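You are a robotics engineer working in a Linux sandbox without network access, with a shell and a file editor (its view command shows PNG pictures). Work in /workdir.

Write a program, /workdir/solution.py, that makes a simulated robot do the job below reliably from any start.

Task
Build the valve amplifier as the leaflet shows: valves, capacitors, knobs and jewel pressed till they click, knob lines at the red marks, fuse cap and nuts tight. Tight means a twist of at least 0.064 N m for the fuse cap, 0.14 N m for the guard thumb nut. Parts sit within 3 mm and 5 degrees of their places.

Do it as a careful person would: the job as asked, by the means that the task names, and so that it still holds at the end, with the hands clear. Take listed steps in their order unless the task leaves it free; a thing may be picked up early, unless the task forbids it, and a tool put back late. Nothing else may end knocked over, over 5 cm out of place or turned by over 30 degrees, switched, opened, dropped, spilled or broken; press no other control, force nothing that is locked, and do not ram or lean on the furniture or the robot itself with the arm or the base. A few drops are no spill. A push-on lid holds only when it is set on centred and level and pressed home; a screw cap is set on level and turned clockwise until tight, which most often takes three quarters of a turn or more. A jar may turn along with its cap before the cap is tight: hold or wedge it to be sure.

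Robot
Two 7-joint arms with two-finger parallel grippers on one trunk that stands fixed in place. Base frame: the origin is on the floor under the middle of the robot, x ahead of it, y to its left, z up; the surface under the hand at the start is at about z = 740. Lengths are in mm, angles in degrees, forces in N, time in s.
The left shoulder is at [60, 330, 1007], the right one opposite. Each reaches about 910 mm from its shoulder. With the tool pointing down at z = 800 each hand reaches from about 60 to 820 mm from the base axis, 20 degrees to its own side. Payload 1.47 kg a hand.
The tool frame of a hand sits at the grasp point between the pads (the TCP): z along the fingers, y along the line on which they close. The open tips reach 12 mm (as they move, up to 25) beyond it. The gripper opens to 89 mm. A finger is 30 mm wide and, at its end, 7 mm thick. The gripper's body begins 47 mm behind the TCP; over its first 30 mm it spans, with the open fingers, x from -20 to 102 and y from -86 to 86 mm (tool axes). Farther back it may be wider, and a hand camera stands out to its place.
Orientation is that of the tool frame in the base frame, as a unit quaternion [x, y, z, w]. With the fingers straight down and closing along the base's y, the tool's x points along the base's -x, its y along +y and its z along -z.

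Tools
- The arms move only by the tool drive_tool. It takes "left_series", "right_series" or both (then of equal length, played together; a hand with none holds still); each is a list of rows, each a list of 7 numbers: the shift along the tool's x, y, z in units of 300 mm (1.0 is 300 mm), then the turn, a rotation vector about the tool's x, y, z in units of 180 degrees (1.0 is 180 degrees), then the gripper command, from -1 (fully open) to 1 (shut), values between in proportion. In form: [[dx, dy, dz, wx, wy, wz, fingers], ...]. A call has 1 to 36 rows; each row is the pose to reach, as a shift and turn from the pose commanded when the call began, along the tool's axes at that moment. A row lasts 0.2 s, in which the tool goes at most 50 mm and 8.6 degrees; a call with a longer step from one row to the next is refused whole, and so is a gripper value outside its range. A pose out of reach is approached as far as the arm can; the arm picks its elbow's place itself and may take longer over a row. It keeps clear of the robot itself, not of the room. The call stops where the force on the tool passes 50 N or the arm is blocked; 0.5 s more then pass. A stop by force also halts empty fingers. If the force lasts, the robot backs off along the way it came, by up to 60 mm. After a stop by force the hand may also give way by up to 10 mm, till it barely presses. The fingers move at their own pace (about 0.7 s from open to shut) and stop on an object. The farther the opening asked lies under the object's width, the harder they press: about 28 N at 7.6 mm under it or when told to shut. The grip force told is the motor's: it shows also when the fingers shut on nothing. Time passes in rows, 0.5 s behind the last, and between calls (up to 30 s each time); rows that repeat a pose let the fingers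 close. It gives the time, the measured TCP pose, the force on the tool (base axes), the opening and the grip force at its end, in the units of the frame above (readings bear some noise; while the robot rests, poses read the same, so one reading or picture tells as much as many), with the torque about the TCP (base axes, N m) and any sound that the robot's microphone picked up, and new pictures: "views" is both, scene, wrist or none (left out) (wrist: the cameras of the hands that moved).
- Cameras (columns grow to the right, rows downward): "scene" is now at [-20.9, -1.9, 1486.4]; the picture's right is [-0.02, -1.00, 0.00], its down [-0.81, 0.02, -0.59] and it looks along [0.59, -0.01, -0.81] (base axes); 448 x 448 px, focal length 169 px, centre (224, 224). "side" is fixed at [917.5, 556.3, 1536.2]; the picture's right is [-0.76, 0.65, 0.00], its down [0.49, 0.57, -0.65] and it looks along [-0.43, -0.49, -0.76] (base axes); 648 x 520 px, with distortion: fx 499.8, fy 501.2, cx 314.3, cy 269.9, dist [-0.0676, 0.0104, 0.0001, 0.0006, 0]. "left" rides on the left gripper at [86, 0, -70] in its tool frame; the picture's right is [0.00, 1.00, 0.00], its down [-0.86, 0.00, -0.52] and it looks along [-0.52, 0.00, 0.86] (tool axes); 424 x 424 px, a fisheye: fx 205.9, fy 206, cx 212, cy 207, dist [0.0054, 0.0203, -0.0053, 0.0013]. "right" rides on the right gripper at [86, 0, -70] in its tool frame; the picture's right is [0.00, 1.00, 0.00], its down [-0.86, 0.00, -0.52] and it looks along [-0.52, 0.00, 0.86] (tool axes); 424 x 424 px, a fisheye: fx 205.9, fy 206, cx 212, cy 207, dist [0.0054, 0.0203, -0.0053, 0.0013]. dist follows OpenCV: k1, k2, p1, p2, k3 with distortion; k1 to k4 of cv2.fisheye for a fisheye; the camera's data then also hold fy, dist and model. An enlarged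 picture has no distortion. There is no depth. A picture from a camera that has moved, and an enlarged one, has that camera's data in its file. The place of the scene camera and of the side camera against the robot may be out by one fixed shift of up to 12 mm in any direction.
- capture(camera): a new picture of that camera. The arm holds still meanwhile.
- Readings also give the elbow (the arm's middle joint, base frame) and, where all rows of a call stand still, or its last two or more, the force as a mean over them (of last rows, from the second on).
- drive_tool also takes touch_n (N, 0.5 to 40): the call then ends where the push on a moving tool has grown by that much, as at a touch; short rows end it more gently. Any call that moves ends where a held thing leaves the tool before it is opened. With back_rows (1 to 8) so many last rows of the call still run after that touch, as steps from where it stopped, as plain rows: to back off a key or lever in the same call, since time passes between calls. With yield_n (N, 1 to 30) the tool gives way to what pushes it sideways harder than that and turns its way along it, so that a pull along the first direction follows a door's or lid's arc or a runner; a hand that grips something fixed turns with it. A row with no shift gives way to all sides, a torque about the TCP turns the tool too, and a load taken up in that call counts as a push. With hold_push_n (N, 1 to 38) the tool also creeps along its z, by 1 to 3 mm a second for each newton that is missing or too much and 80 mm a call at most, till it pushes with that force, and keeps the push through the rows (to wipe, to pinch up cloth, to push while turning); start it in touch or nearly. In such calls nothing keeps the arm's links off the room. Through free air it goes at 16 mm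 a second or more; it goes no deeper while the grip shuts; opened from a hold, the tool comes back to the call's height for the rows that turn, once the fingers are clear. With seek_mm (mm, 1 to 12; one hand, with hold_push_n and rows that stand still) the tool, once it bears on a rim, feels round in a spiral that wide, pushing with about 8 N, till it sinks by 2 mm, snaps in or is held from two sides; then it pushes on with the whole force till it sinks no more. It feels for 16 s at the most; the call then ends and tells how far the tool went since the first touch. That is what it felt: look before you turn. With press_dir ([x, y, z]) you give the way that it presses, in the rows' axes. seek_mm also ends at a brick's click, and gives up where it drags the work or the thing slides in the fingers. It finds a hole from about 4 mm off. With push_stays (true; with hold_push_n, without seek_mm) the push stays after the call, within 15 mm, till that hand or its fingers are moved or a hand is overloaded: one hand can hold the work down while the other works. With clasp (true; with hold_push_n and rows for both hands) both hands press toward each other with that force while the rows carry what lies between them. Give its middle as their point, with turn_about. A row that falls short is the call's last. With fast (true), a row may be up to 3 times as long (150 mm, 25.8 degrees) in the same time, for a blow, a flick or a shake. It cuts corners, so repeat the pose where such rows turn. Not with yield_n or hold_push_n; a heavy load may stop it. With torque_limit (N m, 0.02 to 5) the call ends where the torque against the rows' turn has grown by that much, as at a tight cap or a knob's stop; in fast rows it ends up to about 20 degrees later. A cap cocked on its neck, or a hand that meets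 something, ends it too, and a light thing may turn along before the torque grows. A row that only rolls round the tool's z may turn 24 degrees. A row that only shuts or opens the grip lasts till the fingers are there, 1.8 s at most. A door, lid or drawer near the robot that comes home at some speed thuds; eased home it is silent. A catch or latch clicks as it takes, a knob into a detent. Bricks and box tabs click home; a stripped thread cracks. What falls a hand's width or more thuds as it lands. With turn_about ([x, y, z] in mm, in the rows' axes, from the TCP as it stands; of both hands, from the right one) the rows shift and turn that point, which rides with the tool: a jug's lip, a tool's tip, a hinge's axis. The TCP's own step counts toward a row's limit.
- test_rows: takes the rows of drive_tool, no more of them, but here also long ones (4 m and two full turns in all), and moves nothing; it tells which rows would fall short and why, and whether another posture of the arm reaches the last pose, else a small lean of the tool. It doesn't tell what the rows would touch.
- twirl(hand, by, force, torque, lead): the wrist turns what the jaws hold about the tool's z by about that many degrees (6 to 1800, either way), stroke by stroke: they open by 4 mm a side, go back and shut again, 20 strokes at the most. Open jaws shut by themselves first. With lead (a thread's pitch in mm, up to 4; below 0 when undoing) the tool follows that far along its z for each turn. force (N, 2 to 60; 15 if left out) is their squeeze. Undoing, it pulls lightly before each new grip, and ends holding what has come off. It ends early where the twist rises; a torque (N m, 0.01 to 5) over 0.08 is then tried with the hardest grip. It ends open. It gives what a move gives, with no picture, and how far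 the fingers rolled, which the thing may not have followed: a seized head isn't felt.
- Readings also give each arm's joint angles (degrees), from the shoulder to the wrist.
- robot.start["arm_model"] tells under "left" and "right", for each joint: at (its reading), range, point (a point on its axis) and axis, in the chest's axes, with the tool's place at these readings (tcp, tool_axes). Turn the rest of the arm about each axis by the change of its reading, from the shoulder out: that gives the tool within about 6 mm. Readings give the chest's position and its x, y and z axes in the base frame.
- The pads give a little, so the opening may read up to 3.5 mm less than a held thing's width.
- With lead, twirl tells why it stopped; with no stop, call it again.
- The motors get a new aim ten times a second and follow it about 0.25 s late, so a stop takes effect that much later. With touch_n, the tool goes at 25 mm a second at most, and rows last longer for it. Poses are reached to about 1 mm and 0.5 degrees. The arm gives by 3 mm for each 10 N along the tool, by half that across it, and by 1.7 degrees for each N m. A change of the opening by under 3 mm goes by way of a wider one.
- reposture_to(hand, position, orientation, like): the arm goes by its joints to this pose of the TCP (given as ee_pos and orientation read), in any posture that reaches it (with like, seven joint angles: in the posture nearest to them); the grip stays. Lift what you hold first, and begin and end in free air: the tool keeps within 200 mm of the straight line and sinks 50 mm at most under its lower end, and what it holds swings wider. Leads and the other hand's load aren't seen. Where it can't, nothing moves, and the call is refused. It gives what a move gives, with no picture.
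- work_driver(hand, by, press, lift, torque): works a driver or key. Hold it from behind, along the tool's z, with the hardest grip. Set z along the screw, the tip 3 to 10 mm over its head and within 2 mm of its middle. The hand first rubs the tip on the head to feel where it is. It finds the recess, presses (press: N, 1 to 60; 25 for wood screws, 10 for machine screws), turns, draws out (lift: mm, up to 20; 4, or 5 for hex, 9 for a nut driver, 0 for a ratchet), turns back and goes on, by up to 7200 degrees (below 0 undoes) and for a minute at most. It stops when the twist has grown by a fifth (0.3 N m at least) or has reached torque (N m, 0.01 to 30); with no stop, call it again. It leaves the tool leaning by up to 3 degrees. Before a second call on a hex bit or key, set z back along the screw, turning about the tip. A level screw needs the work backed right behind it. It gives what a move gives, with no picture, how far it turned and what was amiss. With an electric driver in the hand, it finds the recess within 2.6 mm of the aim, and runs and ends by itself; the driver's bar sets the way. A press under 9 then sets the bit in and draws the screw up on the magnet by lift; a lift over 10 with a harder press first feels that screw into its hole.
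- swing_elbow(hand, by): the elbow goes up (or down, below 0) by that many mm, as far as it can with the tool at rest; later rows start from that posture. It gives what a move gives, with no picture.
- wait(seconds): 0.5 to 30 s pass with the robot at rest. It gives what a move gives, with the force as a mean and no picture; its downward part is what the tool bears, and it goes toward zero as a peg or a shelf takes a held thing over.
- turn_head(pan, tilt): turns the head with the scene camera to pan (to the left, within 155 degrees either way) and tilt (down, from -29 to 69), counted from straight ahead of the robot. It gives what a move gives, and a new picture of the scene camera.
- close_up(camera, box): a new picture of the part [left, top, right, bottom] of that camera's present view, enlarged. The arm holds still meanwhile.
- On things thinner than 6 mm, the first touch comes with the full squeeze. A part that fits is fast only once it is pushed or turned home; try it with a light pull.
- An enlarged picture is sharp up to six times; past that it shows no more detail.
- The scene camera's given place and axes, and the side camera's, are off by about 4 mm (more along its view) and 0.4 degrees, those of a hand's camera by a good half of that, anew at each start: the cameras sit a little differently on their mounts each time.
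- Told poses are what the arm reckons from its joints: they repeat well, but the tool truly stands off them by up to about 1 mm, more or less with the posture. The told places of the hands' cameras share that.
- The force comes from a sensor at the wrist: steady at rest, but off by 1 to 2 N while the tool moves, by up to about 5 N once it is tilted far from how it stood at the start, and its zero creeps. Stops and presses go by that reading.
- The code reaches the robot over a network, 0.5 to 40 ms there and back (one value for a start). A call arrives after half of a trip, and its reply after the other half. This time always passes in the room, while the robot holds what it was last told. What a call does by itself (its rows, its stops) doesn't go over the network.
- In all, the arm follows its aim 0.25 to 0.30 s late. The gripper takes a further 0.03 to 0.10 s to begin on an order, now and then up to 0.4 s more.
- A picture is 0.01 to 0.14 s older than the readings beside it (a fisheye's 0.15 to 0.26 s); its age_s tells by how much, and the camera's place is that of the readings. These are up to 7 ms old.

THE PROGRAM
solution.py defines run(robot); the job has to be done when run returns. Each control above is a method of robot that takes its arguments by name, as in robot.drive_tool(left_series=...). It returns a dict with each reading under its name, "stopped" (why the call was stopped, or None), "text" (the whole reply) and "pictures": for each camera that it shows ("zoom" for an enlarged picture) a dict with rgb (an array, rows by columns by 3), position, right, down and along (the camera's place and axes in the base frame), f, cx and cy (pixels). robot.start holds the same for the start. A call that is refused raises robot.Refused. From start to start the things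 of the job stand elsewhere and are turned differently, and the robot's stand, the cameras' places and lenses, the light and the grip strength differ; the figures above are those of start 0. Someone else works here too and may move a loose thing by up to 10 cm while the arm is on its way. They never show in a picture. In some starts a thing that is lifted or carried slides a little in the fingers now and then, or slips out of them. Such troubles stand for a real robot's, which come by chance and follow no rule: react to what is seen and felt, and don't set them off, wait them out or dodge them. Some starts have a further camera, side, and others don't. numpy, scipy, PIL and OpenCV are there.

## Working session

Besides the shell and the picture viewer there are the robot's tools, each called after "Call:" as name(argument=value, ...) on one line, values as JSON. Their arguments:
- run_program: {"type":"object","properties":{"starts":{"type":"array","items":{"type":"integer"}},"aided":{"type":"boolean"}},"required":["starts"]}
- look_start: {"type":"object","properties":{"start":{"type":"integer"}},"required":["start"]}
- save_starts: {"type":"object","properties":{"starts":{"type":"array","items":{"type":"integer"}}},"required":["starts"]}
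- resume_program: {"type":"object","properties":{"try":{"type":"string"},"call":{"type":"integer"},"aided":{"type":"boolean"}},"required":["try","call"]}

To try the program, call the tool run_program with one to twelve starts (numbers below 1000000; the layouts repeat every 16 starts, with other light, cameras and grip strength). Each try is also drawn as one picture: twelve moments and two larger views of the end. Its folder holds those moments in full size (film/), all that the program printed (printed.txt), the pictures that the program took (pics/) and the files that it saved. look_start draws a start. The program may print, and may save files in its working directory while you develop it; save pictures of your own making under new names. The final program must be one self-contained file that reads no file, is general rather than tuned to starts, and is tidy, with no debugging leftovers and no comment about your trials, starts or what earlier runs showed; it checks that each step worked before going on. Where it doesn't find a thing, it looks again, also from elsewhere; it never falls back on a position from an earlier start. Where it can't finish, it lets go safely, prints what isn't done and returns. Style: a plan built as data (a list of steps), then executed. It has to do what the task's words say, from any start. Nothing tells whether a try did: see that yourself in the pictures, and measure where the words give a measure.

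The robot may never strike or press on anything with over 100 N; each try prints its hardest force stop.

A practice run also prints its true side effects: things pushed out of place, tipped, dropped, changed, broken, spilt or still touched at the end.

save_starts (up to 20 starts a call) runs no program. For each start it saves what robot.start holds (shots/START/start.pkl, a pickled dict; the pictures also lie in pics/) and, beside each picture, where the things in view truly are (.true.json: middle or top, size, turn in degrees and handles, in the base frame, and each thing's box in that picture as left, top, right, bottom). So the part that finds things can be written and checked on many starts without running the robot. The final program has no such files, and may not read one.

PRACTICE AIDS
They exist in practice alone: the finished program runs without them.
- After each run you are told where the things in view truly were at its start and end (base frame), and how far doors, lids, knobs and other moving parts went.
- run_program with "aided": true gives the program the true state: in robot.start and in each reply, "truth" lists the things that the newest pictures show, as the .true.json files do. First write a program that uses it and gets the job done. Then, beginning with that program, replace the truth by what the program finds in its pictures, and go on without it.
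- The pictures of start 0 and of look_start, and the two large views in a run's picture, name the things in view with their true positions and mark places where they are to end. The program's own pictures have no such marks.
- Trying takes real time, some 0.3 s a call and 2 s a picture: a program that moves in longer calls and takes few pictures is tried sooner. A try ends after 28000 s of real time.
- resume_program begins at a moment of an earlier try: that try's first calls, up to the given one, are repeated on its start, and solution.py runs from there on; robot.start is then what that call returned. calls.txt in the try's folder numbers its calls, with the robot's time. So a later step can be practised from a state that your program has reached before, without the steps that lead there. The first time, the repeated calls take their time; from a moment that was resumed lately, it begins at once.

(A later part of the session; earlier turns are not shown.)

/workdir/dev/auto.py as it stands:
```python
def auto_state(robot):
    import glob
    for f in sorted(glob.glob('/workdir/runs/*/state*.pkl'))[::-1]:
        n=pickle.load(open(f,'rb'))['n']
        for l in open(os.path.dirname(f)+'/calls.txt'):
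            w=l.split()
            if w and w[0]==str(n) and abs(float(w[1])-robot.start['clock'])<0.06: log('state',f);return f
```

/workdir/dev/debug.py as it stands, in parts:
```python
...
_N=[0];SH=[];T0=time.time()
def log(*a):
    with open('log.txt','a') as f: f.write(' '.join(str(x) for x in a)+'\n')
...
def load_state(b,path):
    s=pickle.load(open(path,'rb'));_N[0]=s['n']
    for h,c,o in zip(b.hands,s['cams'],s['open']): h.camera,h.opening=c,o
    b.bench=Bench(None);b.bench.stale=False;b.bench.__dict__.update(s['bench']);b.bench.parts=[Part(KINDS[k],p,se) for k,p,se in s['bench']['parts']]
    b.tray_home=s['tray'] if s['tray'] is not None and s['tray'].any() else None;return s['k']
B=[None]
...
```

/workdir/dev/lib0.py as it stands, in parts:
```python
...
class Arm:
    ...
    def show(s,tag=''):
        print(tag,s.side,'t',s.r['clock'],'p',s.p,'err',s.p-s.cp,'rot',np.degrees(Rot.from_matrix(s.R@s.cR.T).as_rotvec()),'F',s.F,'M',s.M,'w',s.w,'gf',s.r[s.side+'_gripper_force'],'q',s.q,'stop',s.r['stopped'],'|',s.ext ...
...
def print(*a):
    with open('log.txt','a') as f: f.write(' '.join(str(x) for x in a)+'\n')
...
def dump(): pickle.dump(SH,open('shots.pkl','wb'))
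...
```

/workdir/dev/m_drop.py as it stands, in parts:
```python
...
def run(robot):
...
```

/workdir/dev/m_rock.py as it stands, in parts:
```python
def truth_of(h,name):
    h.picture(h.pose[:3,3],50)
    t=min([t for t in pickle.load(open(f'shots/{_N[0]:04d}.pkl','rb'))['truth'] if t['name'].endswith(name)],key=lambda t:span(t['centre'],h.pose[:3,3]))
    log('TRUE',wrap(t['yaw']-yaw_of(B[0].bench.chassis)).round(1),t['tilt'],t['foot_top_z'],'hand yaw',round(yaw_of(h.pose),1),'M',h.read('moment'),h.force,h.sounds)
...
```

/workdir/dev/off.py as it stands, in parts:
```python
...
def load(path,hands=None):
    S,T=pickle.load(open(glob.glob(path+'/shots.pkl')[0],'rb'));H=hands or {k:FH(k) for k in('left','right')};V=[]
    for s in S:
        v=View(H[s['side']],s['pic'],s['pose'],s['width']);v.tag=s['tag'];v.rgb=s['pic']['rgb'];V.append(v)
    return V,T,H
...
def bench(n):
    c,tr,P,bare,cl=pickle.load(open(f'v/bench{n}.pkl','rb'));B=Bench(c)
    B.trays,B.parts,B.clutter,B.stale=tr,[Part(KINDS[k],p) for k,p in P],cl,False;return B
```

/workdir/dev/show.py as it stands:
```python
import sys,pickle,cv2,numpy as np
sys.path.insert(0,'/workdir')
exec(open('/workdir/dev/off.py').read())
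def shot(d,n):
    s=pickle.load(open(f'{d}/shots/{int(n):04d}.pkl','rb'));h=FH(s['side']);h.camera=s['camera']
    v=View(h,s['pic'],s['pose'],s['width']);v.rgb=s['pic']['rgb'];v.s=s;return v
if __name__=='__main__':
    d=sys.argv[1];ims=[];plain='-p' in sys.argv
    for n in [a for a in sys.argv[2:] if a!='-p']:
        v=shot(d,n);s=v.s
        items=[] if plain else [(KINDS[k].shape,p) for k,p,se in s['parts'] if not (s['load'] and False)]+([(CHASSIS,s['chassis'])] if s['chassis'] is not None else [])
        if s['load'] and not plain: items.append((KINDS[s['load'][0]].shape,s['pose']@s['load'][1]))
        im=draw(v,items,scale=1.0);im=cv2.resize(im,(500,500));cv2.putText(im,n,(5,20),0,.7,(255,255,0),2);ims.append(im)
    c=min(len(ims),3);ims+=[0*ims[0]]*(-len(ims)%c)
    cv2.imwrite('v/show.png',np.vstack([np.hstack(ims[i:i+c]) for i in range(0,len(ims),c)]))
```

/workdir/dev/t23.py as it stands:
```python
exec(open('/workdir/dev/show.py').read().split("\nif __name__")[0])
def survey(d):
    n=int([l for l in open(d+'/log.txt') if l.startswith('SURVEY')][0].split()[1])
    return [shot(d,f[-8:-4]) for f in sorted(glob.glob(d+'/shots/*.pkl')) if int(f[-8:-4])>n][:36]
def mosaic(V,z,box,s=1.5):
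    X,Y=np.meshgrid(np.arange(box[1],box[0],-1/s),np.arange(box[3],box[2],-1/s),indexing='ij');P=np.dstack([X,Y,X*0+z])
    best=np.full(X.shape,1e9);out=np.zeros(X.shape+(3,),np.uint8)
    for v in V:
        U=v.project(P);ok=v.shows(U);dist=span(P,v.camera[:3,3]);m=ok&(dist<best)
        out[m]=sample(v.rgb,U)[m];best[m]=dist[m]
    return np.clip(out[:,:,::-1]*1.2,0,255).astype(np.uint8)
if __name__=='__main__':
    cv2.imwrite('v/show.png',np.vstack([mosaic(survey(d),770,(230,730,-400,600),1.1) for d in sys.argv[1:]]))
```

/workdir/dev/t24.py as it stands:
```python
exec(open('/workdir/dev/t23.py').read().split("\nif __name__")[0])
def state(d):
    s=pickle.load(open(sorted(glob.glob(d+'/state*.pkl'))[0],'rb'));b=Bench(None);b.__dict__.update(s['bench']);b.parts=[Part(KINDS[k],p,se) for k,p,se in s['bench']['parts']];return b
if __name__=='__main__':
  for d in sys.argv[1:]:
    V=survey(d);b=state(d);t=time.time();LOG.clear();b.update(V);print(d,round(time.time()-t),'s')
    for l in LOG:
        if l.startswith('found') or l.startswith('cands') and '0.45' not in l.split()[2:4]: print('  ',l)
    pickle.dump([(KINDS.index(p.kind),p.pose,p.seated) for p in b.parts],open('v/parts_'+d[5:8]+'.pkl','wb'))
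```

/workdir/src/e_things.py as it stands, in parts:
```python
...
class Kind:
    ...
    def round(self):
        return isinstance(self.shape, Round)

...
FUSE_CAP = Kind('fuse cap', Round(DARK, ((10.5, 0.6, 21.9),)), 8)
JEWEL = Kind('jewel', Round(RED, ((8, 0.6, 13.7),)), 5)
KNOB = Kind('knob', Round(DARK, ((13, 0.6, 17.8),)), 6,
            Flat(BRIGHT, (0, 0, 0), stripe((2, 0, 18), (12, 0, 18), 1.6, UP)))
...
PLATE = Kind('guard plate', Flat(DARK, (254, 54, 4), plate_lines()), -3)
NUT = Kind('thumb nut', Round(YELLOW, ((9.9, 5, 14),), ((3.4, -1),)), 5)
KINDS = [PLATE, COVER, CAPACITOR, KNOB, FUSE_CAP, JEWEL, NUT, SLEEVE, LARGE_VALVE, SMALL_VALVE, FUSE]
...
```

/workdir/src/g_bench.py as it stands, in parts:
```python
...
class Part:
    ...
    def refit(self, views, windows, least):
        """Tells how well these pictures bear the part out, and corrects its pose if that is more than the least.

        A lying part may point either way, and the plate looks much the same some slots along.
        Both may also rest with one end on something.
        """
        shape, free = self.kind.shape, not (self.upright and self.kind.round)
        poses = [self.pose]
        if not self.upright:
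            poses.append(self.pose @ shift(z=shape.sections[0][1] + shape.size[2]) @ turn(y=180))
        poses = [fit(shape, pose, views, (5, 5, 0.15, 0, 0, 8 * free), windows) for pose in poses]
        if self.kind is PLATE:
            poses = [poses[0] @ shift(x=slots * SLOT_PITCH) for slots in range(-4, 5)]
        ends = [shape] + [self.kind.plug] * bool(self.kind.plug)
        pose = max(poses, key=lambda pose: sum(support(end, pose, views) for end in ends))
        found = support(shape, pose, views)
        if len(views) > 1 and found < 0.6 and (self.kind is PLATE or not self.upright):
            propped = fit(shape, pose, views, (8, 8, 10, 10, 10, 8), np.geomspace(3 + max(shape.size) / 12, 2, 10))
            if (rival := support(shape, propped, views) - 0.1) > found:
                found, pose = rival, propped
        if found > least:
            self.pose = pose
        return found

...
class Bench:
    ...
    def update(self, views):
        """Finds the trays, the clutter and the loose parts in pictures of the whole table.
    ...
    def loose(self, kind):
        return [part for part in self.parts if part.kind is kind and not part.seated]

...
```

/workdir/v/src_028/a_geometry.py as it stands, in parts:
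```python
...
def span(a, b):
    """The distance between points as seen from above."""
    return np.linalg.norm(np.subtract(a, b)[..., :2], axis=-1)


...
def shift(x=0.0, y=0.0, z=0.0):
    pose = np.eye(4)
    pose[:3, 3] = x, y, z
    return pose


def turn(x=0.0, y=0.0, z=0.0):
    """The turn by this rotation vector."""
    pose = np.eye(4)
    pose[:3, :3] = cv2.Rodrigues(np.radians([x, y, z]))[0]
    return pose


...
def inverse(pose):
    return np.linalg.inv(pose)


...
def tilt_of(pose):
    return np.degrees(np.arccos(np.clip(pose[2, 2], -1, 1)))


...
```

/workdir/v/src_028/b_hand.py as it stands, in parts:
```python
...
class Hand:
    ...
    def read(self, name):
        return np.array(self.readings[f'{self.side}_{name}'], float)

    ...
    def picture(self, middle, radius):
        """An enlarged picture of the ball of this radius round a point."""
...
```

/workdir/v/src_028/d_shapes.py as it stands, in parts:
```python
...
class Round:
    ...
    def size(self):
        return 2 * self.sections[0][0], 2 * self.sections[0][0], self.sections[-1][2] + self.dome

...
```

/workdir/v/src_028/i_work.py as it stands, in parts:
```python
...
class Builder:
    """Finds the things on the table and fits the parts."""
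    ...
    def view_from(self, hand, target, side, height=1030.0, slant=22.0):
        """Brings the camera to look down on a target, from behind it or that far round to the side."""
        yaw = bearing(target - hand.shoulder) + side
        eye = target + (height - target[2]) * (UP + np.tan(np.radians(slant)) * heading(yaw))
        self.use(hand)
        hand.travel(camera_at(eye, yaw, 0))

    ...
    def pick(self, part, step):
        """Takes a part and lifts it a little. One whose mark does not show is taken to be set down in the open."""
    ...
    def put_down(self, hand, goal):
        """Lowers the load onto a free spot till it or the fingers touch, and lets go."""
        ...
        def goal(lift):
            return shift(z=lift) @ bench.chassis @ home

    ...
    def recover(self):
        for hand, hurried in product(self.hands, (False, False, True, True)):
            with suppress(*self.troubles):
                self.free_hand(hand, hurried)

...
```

```bash
cd /workdir && cat dev/t2.py dev/t14.py; python3 - <<'E'
import cProfile,pstats,sys
sys.argv=['x']
exec(open('/workdir/dev/t24.py').read().split("\nif __name__")[0])
V=survey('runs/031_start43');b=state('runs/031_start43')
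cProfile.run('b.update(V)','v/prof');pstats.Stats('v/prof').sort_stats('cumtime').print_stats(14)
E
```

```text
exec(open('dev/off.py').read())
for n in map(int,sys.argv[1:]):
    V,T,H=load(f'runs/01[12]_start{n}');t0=time.time();LOG.clear()
    B=Bench(fit(CHASSIS,search_flat(CHASSIS,V,0)[0],V,(9,9,0,0,0,3),(12,9,9,6,6,4,3,2,2),hands=list(H.values())));B.update(V);o=f'{n} {len(B.parts)}'
    for p,l in zip(B.parts,LOG):
        d=[span(p.middle,t['centre']) for t in T];t=T[np.argmin(d)];s=float(l.split(p.kind.name)[1].split()[0])
        ok=min(d)<9 and t['name'].endswith(p.kind.name) and (t['tilt']<20)==p.upright
        if not ok and not(p.kind in(JEWEL,KNOB) and s>.5) or s<0.4: o+=f' | {p.kind.name} {s} '+('ok' if ok else f'{p.middle.round()} {t["name"] if min(d)<15 else ""}')
        if ok and p.kind.mark and p.upright: o+=f' {wrap(yaw_of(p.pose)-t["yaw"]-(90 if p.kind is KNOB else -90)):.0f}'
        if ok and not p.upright: o+=f' L{bearing(p.pose[:3,2]):.0f}'
    pickle.dump((B.chassis,B.trays,[(KINDS.index(p.kind),p.pose) for p in B.parts],None,B.clutter),open(f'v/bench{n}.pkl','wb'))
    print(o,f'{time.time()-t0:.0f}s',flush=True)
# re-map from the last survey of a dev run: t14.py run firstshot state
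exec(open('/workdir/dev/show.py').read().split("if __name__")[0])
d=sys.argv[1];n0=int(sys.argv[2]);fs=[int(f[-8:-4]) for f in sorted(glob.glob(d+'/shots/*.pkl')) if int(f[-8:-4])>=n0][:36]
V=[shot(d,n) for n in fs];s=V[0].s;H={k:FH(k) for k in('left','right')}
for v in V: H[v.s['side']].camera=v.s['camera'];v.hand=H[v.s['side']]
B=Bench(s['chassis']);B.parts=[Part(KINDS[k],p,se) for k,p,se in s['parts']];t0=time.time();B.update(V);print(*LOG,f'{time.time()-t0:.0f}s',sep='\n')
for p in B.parts:
    if not p.seated and (not p.upright or p.kind is PLATE):
        T=plan_transfer(B,list(H.values()),p,[st for st in PLAN if st.kind is p.kind][-1])
        print(p.kind.name,p.middle,T and (T.hand.side,T.width,T.to_seat,round(T.cost,1),T.goal[:3,3],round(180-tilt_of(p.pose@inverse(T.grip)))))
Thu Dec 24 07:19:53 2026    v/prof

         255671749 function calls (255654571 primitive calls) in 243.769 seconds

   Ordered by: cumulative time
   List reduced from 314 to 14 due to restriction <14>

   ncalls  tottime  percall  cumtime  percall filename:lineno(function)
        1    0.000    0.000  243.770  243.770 {built-in method builtins.exec}
        1    0.000    0.000  243.770  243.770 <string>:1(<module>)
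        1    0.001    0.001  243.769  243.769 src/g_bench.py:83(update)
       35    0.004    0.000  238.958    6.827 src/g_bench.py:173(find)
   268318    8.034    0.000  172.503    0.001 src/d_shapes.py:112(edges_seen)
       31    1.203    0.039  140.897    4.545 src/f_search.py:100(search_round)
   263710   13.448    0.000  139.131    0.001 src/d_shapes.py:87(edges)
    35042    5.916    0.000  119.998    0.003 src/f_search.py:86(agreement)
       11    0.037    0.003  115.883   10.535 src/g_bench.py:142(candidates)
      337    0.013    0.000   95.744    0.284 src/g_bench.py:30(refit)
   128088    2.428    0.000   87.731    0.001 src/d_shapes.py:123(match_edges)
      579    3.436    0.006   73.020    0.126 src/d_shapes.py:144(fit)
  1801902    3.472    0.000   58.986    0.000 src/d_shapes.py:3(edge)
   534744    1.629    0.000   42.422    0.000 src/d_shapes.py:16(stroke)
```

```bash
cd /workdir && python3 - <<'E'
def sub(f,a,b):
    s=open(f).read();assert s.count(a)==1,(f,a,s.count(a));open(f,'w').write(s.replace(a,b))
g='src/g_bench.py'
sub(g,"shape, free = self.kind.shape, not (self.upright and self.kind.round)","shape, free = self.kind.shape, self.lying or not self.kind.round")
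sub(g,"        if not self.upright:\n            poses.append","        if self.lying and self.kind.tall:\n            poses.append")
sub(g,"(self.kind is PLATE or not self.upright)","(self.kind is PLATE or self.lying)")
E
cat dev/auto.py - > dev/m_flip.py <<'E'
def looks(b,part,hand,name):
    for side in (0,-100,100):
        hand.opening=40;b.view_from(hand,part.middle,side);hand.picture(part.middle,33)
        log('LOOK',part.kind.name,name,_N[0]);pickle.dump((KINDS.index(part.kind),part.pose,name),open(f'shots/{_N[0]:04d}.part','wb'))
    T=[x for x in pickle.load(open(f'shots/{_N[0]:04d}.pkl','rb'))['truth'] if part.kind.name in x['name'] and span(x['centre'],part.middle)<60]
    log('RESULT',part.kind.name,name,[(np.array(x['centre'])-part.middle,x['tilt']) for x in T],round(tilt_of(part.pose)))
def run(robot):
    global plan_transfer
    b=B[0]=Builder(robot);real=plan_transfer
    def tricked(bench,hands,part,step=None):
        F=shift(z=part.kind.shape.size[2])@turn(y=180);true=part.pose;part.pose=true@F
        t=real(bench,hands,part);part.pose=true
        if t: t.grip=t.grip@inverse(F);t.goal=t.goal@inverse(F)
        return t
    try:
        k=load_state(b,auto_state(robot));bench=b.bench;bench.upset=False
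        for kind in [JEWEL,NUT,FUSE_CAP,KNOB]:
            part=bench.loose(kind)[0]
            try:
                for name in ('side','inverted','side2','upright'):
                    plan_transfer=tricked if name in('side','inverted') else real
                    t0=time.process_time();t=b.pick(part,None);b.put_down(t.hand,t.goal);log('cpu',time.process_time()-t0)
                    looks(b,part,t.hand,name)
            except Trouble as e:
                log('TROUBLE',e);b.recover()
    except Exception:
        log(traceback.format_exc());print(traceback.format_exc()[-300:])
E
./dv.sh "" 15 dev/m_flip.py
```

```text
(no output)
```

Call:
resume_program(try="021_start40", call=375, aided=true)

```text
start 40: the program ran to its end; ended at 1145 s after 337 calls; force stops 0; side effects: none; picture: runs/033_start40/film.png
truly, at the start (base frame, mm): amplifier chassis middle [495.0, 30.0, 815.0], turned -161.0 degrees; guard plate middle [700.0, 335.0, 757.0], turned -90.0 degrees; transformer cover middle [612.0, 381.0, 771.0], turned 166.0 degrees; fuse middle [542.0, 250.0, 762.0], turned -90.0 degrees; spacer sleeve middle [620.0, 310.0, 788.0], turned -90.0 degrees; spacer sleeve middle [620.0, 250.0, 788.0], turned -90.0 degrees; fuse cap middle [400.0, 268.0, 751.0], turned 1.0 degrees; guard thumb nut middle [330.0, 369.0, 747.0], turned -51.0 degrees; guard thumb nut middle [482.0, 328.0, 747.0], turned 118.0 degrees; large valve middle [767.0, -288.0, 776.0], turned -28.0 degrees; small valve middle [621.0, -181.0, 773.0], turned 59.0 degrees; capacitor middle [579.0, -329.0, 773.0], turned 36.0 degrees; pointer knob middle [536.0, -192.0, 755.0], turned -149.0 degrees; large valve middle [691.0, -279.0, 782.0], turned -130.0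 degrees; small valve middle [630.0, -304.0, 773.0], turned -71.0 degrees; capacitor middle [725.0, -362.0, 773.0], turned -74.0 degrees
truly, at the end (base frame, mm): amplifier chassis middle [495.0, 30.0, 815.0], turned -161.0 degrees; guard plate middle [700.0, 335.0, 757.0], turned -90.0 degrees; transformer cover middle [515.0, -27.0, 814.0], turned 19.0 degrees; fuse middle [542.0, 250.0, 762.0], turned -90.0 degrees; spacer sleeve middle [620.0, 310.0, 788.0], turned -90.0 degrees; spacer sleeve middle [620.0, 250.0, 788.0], turned -90.0 degrees; fuse cap middle [417.0, 506.0, 751.0], turned 69.0 degrees; guard thumb nut middle [330.0, 369.0, 747.0], turned -51.0 degrees; guard thumb nut middle [482.0, 328.0, 747.0], turned 118.0 degrees; large valve middle [469.0, 37.0, 825.0], turned -160.0 degrees; small valve middle [551.0, 64.0, 817.0], turned -163.0 degrees; capacitor middle [588.0, -2.0, 819.0], turned 56.0 degrees; pointer knob middle [245.0, -119.0, 749.0], turned -47.0 degrees; large valve middle [511.0, 50.0, 826.0], turned -158.0 degrees; small valve middle [430.0, 23.0, 817.0], turned -159.0 degrees; capacitor middle [441.0, -52.0, 819.0], turned -145.0 degrees
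```

```bash
cd /workdir && grep -E '^(RESULT|TROUBLE|transfer|cpu|Trace|confirm last)|thud' runs/033_start40/log.txt | cut -c1-140; python3 - <<'E'
exec(open('/workdir/dev/show.py').read().split("\nif __name__")[0])
ims=[]
for f in sorted(glob.glob('runs/033_start40/shots/*.part')):
    k,p,name=pickle.load(open(f,'rb'));v=shot('runs/033_start40',f[-9:-5]);im=np.clip(v.rgb[:,:,::-1]*1.3,0,255).astype(np.uint8)
    im=cv2.resize(im[92:332,92:332],(160,160));cv2.putText(im,name,(3,14),0,.5,(255,255,0),1);ims.append(im)
ims+=[0*ims[0]]*(-len(ims)%9)
cv2.imwrite('v/show.png',np.vstack([np.hstack(ims[i:i+9]) for i in range(0,len(ims),9)]))
E
```

```text
transfer jewel left False 25.6 lean 60 60 [462.73 598.73 748.  ]
confirm last jewel [ 0.16 -0.78  0.02] -0.0 support 0.59
cpu 4.036063828
RESULT jewel side [] 90
transfer jewel left False 4.3 lean 0 90 [347.92 180.16 748.04]
confirm last jewel [-0.02 -0.16  0.06] -0.2 support 0.5
cpu 1.4136698540000001
RESULT jewel inverted [] 91
transfer jewel left False 3.8 lean 0 91 [461.66 603.86 748.08]
confirm last jewel [0.   0.03 0.05] 0.1 support 0.61
cpu 2.1967659180000005
RESULT jewel side2 [] 91
transfer jewel left False 21.3 lean 60 31 [354. 177. 740.]
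confirm last jewel [-0.   -0.12  0.02] -0.3 support 0.66
cpu 1.5765588370000003
RESULT jewel upright [] 0
transfer thumb nut left False 22.6 lean 60 60 [462.88 598.7  749.9 ]
confirm last thumb nut [-0.31 -0.15 -0.01] -0.0 support 0.69
TROUBLE the thumb nut is not in the grip: the fingers shut to 0.0 mm instead of 19.8 mm
transfer fuse cap left False 21.4 lean 60 60 [458.04 610.76 750.5 ]
confirm last fuse cap [ 0.25  0.08 -0.  ] -0.0 support 0.76
cpu 7.402127847999999
RESULT fuse cap side [(array([ 1.84, -0.45,  0.47]), 90)] 90
transfer fuse cap left False 30.3 lean 30 120 [417.  507.  761.9]
confirm last fuse cap [-0.01 -0.07  0.08] 0.1 support 0.33
cpu 1.2018147419999998
RESULT fuse cap inverted [(array([ 0.42, -0.22,  0.05]), 180)] 180
transfer fuse cap left False 21.7 lean 60 120 [445.24 602.04 750.49]
confirm last fuse cap [0.02 0.04 0.06] 0.0 support 0.7
TROUBLE the fuse cap is not in the grip: the fingers shut to 0.0 mm instead of 21.0 mm
transfer knob right False 18.4 lean 60 60 [ 420.54 -180.83  753.  ]
confirm last knob [-0.24  0.1   0.02] 2.1 support 0.54
cpu 7.463620990000003
RESULT knob side [(array([ 2.08, -1.17,  0.  ]), 90)] 90
transfer knob right False 3.5 lean 0 90 [ 504.58 -483.1   753.  ]
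confirm last knob [-0.14  0.03  0.05] -0.0 support 0.55
cpu 2.3798544160000006
RESULT knob inverted [(array([-3.46, -9.04, -0.  ]), 90)] 90
transfer knob right False 4.3 lean 0 90 [ 425.28 -185.73  753.  ]
confirm last knob [0.01 0.08 0.07] 0.0 support 0.49
cpu 1.2822791770000066
RESULT knob side2 [(array([ 0.59, -0.74,  0.01]), 90)] 90
transfer knob right False 23.0 lean 50 39 [ 417. -291.  740.]
confirm last knob [-0.07 -0.1  -0.01] 0.3 support 0.47
   #699 1129.5 r drive 2  p[ 397.1 -232.4  934.6] F[-0.2 -0.3  1.1] M[0.08 0.01 0.03] w45.3 q=[ -82  114  -88 -174]  heard: thud
cpu 3.249585615000001
RESULT knob upright [] 28
```

View /workdir/v/show.png

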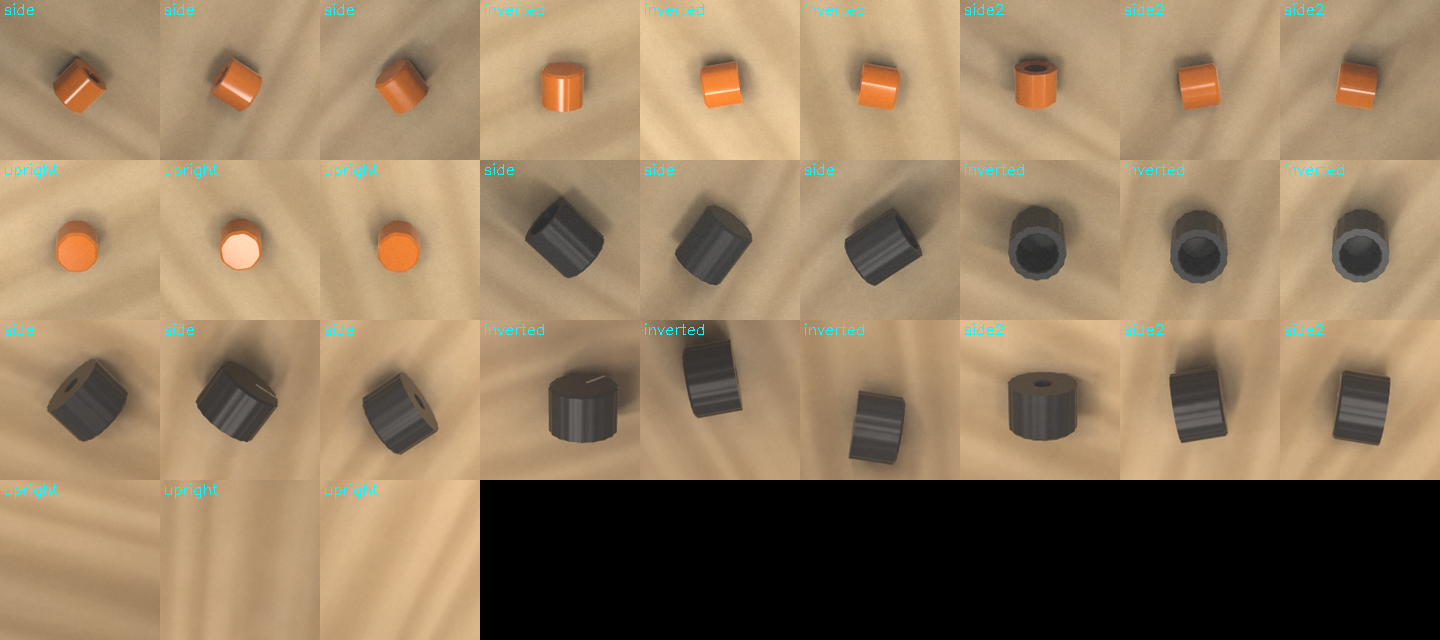

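```bash
cd /workdir && grep -E '^   #(68[89]|69[0-9]|700) ' runs/033_start40/log.txt | cut -c1-230; grep -B7 'TROUBLE' runs/033_start40/log.txt | cut -c1-170
```

```text
   #688 1107.8 r drive 7  p[ 395.9 -197.1  896.8] F[ 0.  -0.3  0.7] M[-0.03  0.09  0.03] w36.3 q=[  52  134   14 -104] 
   #689 picture
   #690 1109.3 r drive 3  p[ 385.7 -201.2  797.8] F[-0.5 -0.9  0.9] M[0.03 0.06 0.08] w36.3 q=[  77  169   31 -146] 
   #691 1111.3 r drive 7 {'touch_n': 8} p[ 403.8 -193.2  780.8] F[-0.6 -0.2  0.9] M[-0.03  0.03 -0.01] w36.3 q=[  96  168   34 -142] 
   #692 1112.4 r drive 2  p[ 403.8 -193.3  780.8] F[-0.7 -0.3  0.9] M[-0.02  0.03  0.  ] w25.5 q=[  96  168   34 -142] 
   #693 1113.8 r drive 4  p[ 403.6 -193.3  805.5] F[-0.4 -0.6  0.2] M[0.03 0.   0.05] w25.5 q=[  82  164   29 -138] 
   #694 1115.7 r drive 7  p[ 403.5 -194.   977.8] F[-0.2 -0.7  0.3] M[0.03 0.03 0.07] w25.5 q=[ -4 111 -20 -99] 
   #695 1117.7 r drive 7  p[ 403.8 -194.3  982.1] F[-0.1 -0.2  0.1] M[ 0.02 -0.04  0.02] w25.5 q=[ -96  150  -74 -149] 
   #696 1120.0 r drive 21  p[ 398.3 -231.3  975.4] F[-0.8 -0.3  0.8] M[ 0.08 -0.07  0.07] w25.5 q=[ -78  116  -95 -176] 
   #697 1121.0 r drive 36 {'touch_n': 3} p[ 396.8 -233.   968.1] F[-0.3 -0.2  0.6] M[ 0.05 -0.01  0.04] w25.5 q=[ -77  115  -94 -176] 
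   #698 1128.4 r drive 34 {'touch_n': 3} p[ 397.1 -232.4  934.6] F[-0.2 -0.2  0.8] M[0.05 0.   0.04] w25.5 q=[ -82  114  -88 -174] 
   #699 1129.5 r drive 2  p[ 397.1 -232.4  934.6] F[-0.2 -0.3  1.1] M[0.08 0.01 0.03] w45.3 q=[ -82  114  -88 -174]  heard: thud
   #700 1130.9 r drive 4  p[ 384.1 -215.6  985.6] F[-0.5 -0.1  0.5] M[ 0.02 -0.05  0.05] w45.3 q=[ -76  119  -94 -175] 
   #502 picture
confirm last thumb nut [-0.31 -0.15 -0.01] -0.0 support 0.69
   #503 746.4 l drive 1  p[446.3 328.  799.5] F[ 0.6 -0.1 -0.7] M[ 0.02 -0.09  0.  ] w29.7 q=[-116 -175   48   81] 
   #504 747.8 l drive 9 {'touch_n': 8} p[452.6 329.1 790. ] F[ 0.5 -0.1 -1. ] M[ 0.01 -0.13  0.  ] w29.7 q=[-136 -175   50   44] 
   #505 749.1 l drive 2  p[453.6 329.  790.1] F[ 0.4 -0.3 -0.9] M[ 0.03 -0.11  0.03] w0.0 q=[-136 -175   50   44] 
   #506 750.5 l drive 2  p[453.6 329.  790. ] F[ 0.5 -0.3 -0.8] M[ 0.03 -0.09  0.02] w30.0 q=[-136 -175   50   44] 
   #507 751.4 l drive 2  p[431.4 330.  803.6] F[ 0.9 -0.2 -1.1] M[ 0.03 -0.11  0.  ] w30.0 q=[-131 -175   47   52] 
TROUBLE the thumb nut is not in the grip: the fingers shut to 0.0 mm instead of 19.8 mm
--
   #575 picture
confirm last fuse cap [0.02 0.04 0.06] 0.0 support 0.7
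   #576 892.4 l drive 1  p[377.5 496.5 783.9] F[ 0.1 -0.1 -0.8] M[ 0.05 -0.12  0.01] w30.3 q=[  37  152   52 -176] 
   #577 893.2 l drive 7 {'touch_n': 8} p[377.5 496.5 783.9] F[-0.1  0.  -0.9] M[ 0.04 -0.14 -0.02] w30.3 q=[  37  152   52 -176] 
   #578 894.3 l drive 2  p[377.5 496.5 783.9] F[ 0.2  0.  -0.7] M[ 0.04 -0.11  0.  ] w0.0 q=[  37  152   52 -176] 
   #579 895.7 l drive 2  p[377.5 496.5 783.9] F[ 0.  -0.2 -0.8] M[ 0.05 -0.13  0.02] w30.9 q=[  37  152   52 -176] 
   #580 896.6 l drive 3  p[366.1 493.2 790.7] F[ 0.1 -0.2 -0.8] M[ 0.04 -0.12  0.01] w30.9 q=[  37  151   52 -172] 
TROUBLE the fuse cap is not in the grip: the fingers shut to 0.0 mm instead of 21.0 mm
```

```bash
cd /workdir && grep -c REFUSED runs/033_start40/log.txt; grep -B1 -A1 REFUSED runs/033_start40/log.txt | cut -c1-140 | head -20; python3 - <<'E'
import pickle,numpy as np
s=pickle.load(open('/workdir/shots/0/start.pkl','rb'))
for side in ('left','right'):
    m=s['arm_model'][side]
    for k in m: print(side,k,np.round(m[k],2).tolist())
E
grep -hE '^transfer' -A14 runs/02[01]*/log.txt | grep -E "^transfer.*lean [3-7]0|'touch_n': 8" | grep -A1 transfer | cut -c1-150 | sed -E 's/F\[.*w/w/' | grep -v '^--' | head -40
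```

```text
3
   #598 931.8 r drive 7  p[ 520.7 -196.3  971.9] F[-0.4  0.   0.9] M[-0.05  0.11 -0.02] w25.5 q=[ 16  -3 -34   4] 
REFUSED [ 407.82 -210.18  969.82]
   #599 934.2 r drive 9  p[ 520.8 -195.1  979.4] F[-0.8 -0.1  0.6] M[ 0.   -0.13  0.01] w25.5 q=[-16   1  65   0] 
--
   #694 1115.7 r drive 7  p[ 403.5 -194.   977.8] F[-0.2 -0.7  0.3] M[0.03 0.03 0.07] w25.5 q=[ -4 111 -20 -99] 
REFUSED [ 392.99 -286.35  969.54]
   #695 1117.7 r drive 7  p[ 403.8 -194.3  982.1] F[-0.1 -0.2  0.1] M[ 0.02 -0.04  0.02] w25.5 q=[ -96  150  -74 -149] 
REFUSED [ 392.99 -286.35  981.18]
   #696 1120.0 r drive 21  p[ 398.3 -231.3  975.4] F[-0.8 -0.3  0.8] M[ 0.08 -0.07  0.07] w25.5 q=[ -78  116  -95 -176] 
left at [39.97, -12.08, -13.31, 119.57, -2.99, 72.17, -152.14]
left range [[-175.0, 175.0], [-116.0, 118.0], [-175.0, 175.0], [-3.0, 181.0], [-175.0, 175.0], [-95.0, 178.0], [-175.0, 175.0]]
left point [[60.0, 330.0, 0.0], [60.0, 330.0, 0.0], [13.0, 369.4, 286.5], [59.1, 346.5, 297.2], [370.2, 186.7, 266.3], [370.2, 186.7, 266.3], [437.6, 151.3, 169.4]]
left axis [[0.0, 0.0, -1.0], [0.64, 0.77, 0.0], [0.16, -0.13, -0.98], [0.45, 0.89, -0.05], [-0.84, 0.44, 0.31], [0.47, 0.88, 0.0], [-0.0, -0.0, 1.0]]
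transfer small valve right False 14.0 lean 40 50 [ 510. -498.  740.]
   #270 340.1 r drive 8 {'touch_n': 8} p[334.2  24.6 771.5] w30.3 q=[ 114  142   26 -112] 
transfer capacitor right False 11.9 lean 40 40 [ 516. -177.  740.]
   #169 204.7 r drive 12 {'touch_n': 8} p[ 888.1 -408.4  777.1] w34.4 q=[ -9  30  17 -26] 
transfer large valve right False 18.2 lean 50 50 [ 516. -177.  740.]
   #395 500.1 r drive 14 {'touch_n': 8} p[ 928.  -311.4  783.1] w37.6 q=[-18  45  14 -29] 
transfer small valve left False 14.0 lean 40 50 [495. 531. 740.]
   #609 780.4 l drive 8 {'touch_n': 8} p[426.1 242.  771.7] w30.4 q=[ 102  150   26 -121] 
transfer small valve left False 14.1 lean 40 50 [444. 237. 740.]
   #724 923.6 l drive 9 {'touch_n': 8} p[475.6 533.3 772.1] w30.0 q=[   0  110   24 -141] 
transfer small valve left False 16.6 lean 30 60 [495. 531. 740.]
   #983 1279.8 l drive 8 {'touch_n': 8} p[518.9 153.5 772.1] w30.8 q=[ 54  67 -13  86] 
transfer large valve right False 11.8 lean 30 30 [ 507. -264.  740.]
   #315 387.0 r drive 15 {'touch_n': 8} p[ 883.8 -379.8  785.7] w38.4 q=[-6  1 34 10] 
transfer large valve right False 14.0 lean 40 50 [ 357. -150.  740.]
   #355 506.5 r drive 11 {'touch_n': 8} p[ 488.7 -523.5  773.7] w38.4 q=[ -13 -114   20  144] 
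transfer capacitor right False 14.9 lean 40 50 [ 480. -327.  740.]
   #195 263.0 r drive 10 {'touch_n': 8} p[ 469.  -220.8  772.4] w34.8 q=[  -1 -117   24  -33] 
transfer large valve right False 10.7 lean 30 30 [ 480. -171.  740.]
   #327 435.6 r drive 15 {'touch_n': 8} p[ 871.3 -313.6  784.8] w37.7 q=[  7   2  30 -17] 
transfer large valve right False 15.4 lean 50 50 [ 504. -150.  740.]
   #357 512.4 r drive 14 {'touch_n': 8} p[ 904.1 -166.5  782.1] w37.6 q=[ 30 -54  12  22] 
transfer capacitor right False 14.1 lean 40 50 [ 516. -477.  740.]
   #173 246.1 r drive 9 {'touch_n': 8} p[ 435.5 -153.2  772.5] w34.4 q=[ 109  146   26 -115] 
transfer capacitor right False 23.5 lean 30 120 [ 472.56 -162.72  752.4 ]
   #232 342.9 r drive 9 {'touch_n': 8} p[ 880.4 -333.5  772.5] w34.4 q=[-10   0  34  19] 
transfer capacitor left False 14.2 lean 40 50 [456. 264. 740.]
   #256 400.6 l drive 9 {'touch_n': 8} p[ 436.5 -136.6  772.2] w34.8 q=[  44 -116   31  108] 
transfer large valve right False 14.2 lean 40 50 [ 516. -477.  740.]
   #452 719.2 r drive 10 {'touch_n': 8} p[ 426.3 -145.2  774.5] w38.4 q=[   3 -115   25  -35] 
transfer capacitor right False 14.1 lean 40 50 [ 528. -441.  740.]
   #163 225.7 r drive 9 {'touch_n': 8} p[ 434.  -152.8  773.2] w34.8 q=[ 109  146   26 -116] 
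transfer large valve right False 10.6 lean 30 30 [ 450. -147.  740.]
   #375 535.2 r drive 15 {'touch_n': 8} p[ 867.8 -240.6  785.3] w38.5 q=[-5 -3 30 16] Traceback (most recent call last):
  File "<stdin>", line 5, in <module>
    return _wrapfunc(a, 'round', decimals=decimals, out=out)
    return _wrapit(obj, method, *args, **kwds)
    result = getattr(arr, method)(*args, **kwds)
numpy._core._exceptions._UFuncOutputCastingError: Cannot cast ufunc 'multiply' output from dtype('float64') to dtype('bool') with casting rule 'same_kind'
```

```bash
cd /workdir && ls && wc -l src/*.py
```

```text
__pycache__
build.py
dev
dv.sh
lg.sh
mk.sh
mont.py
pics
runs
shots
solution.py
src
start0
tools_dump.py
v
  106 src/a_geometry.py
  195 src/b_hand.py
   64 src/c_view.py
  189 src/d_shapes.py
  125 src/e_things.py
  124 src/f_search.py
  214 src/g_bench.py
  242 src/h_grasp.py
  457 src/i_work.py
   17 src/j_main.py
 1733 total
```

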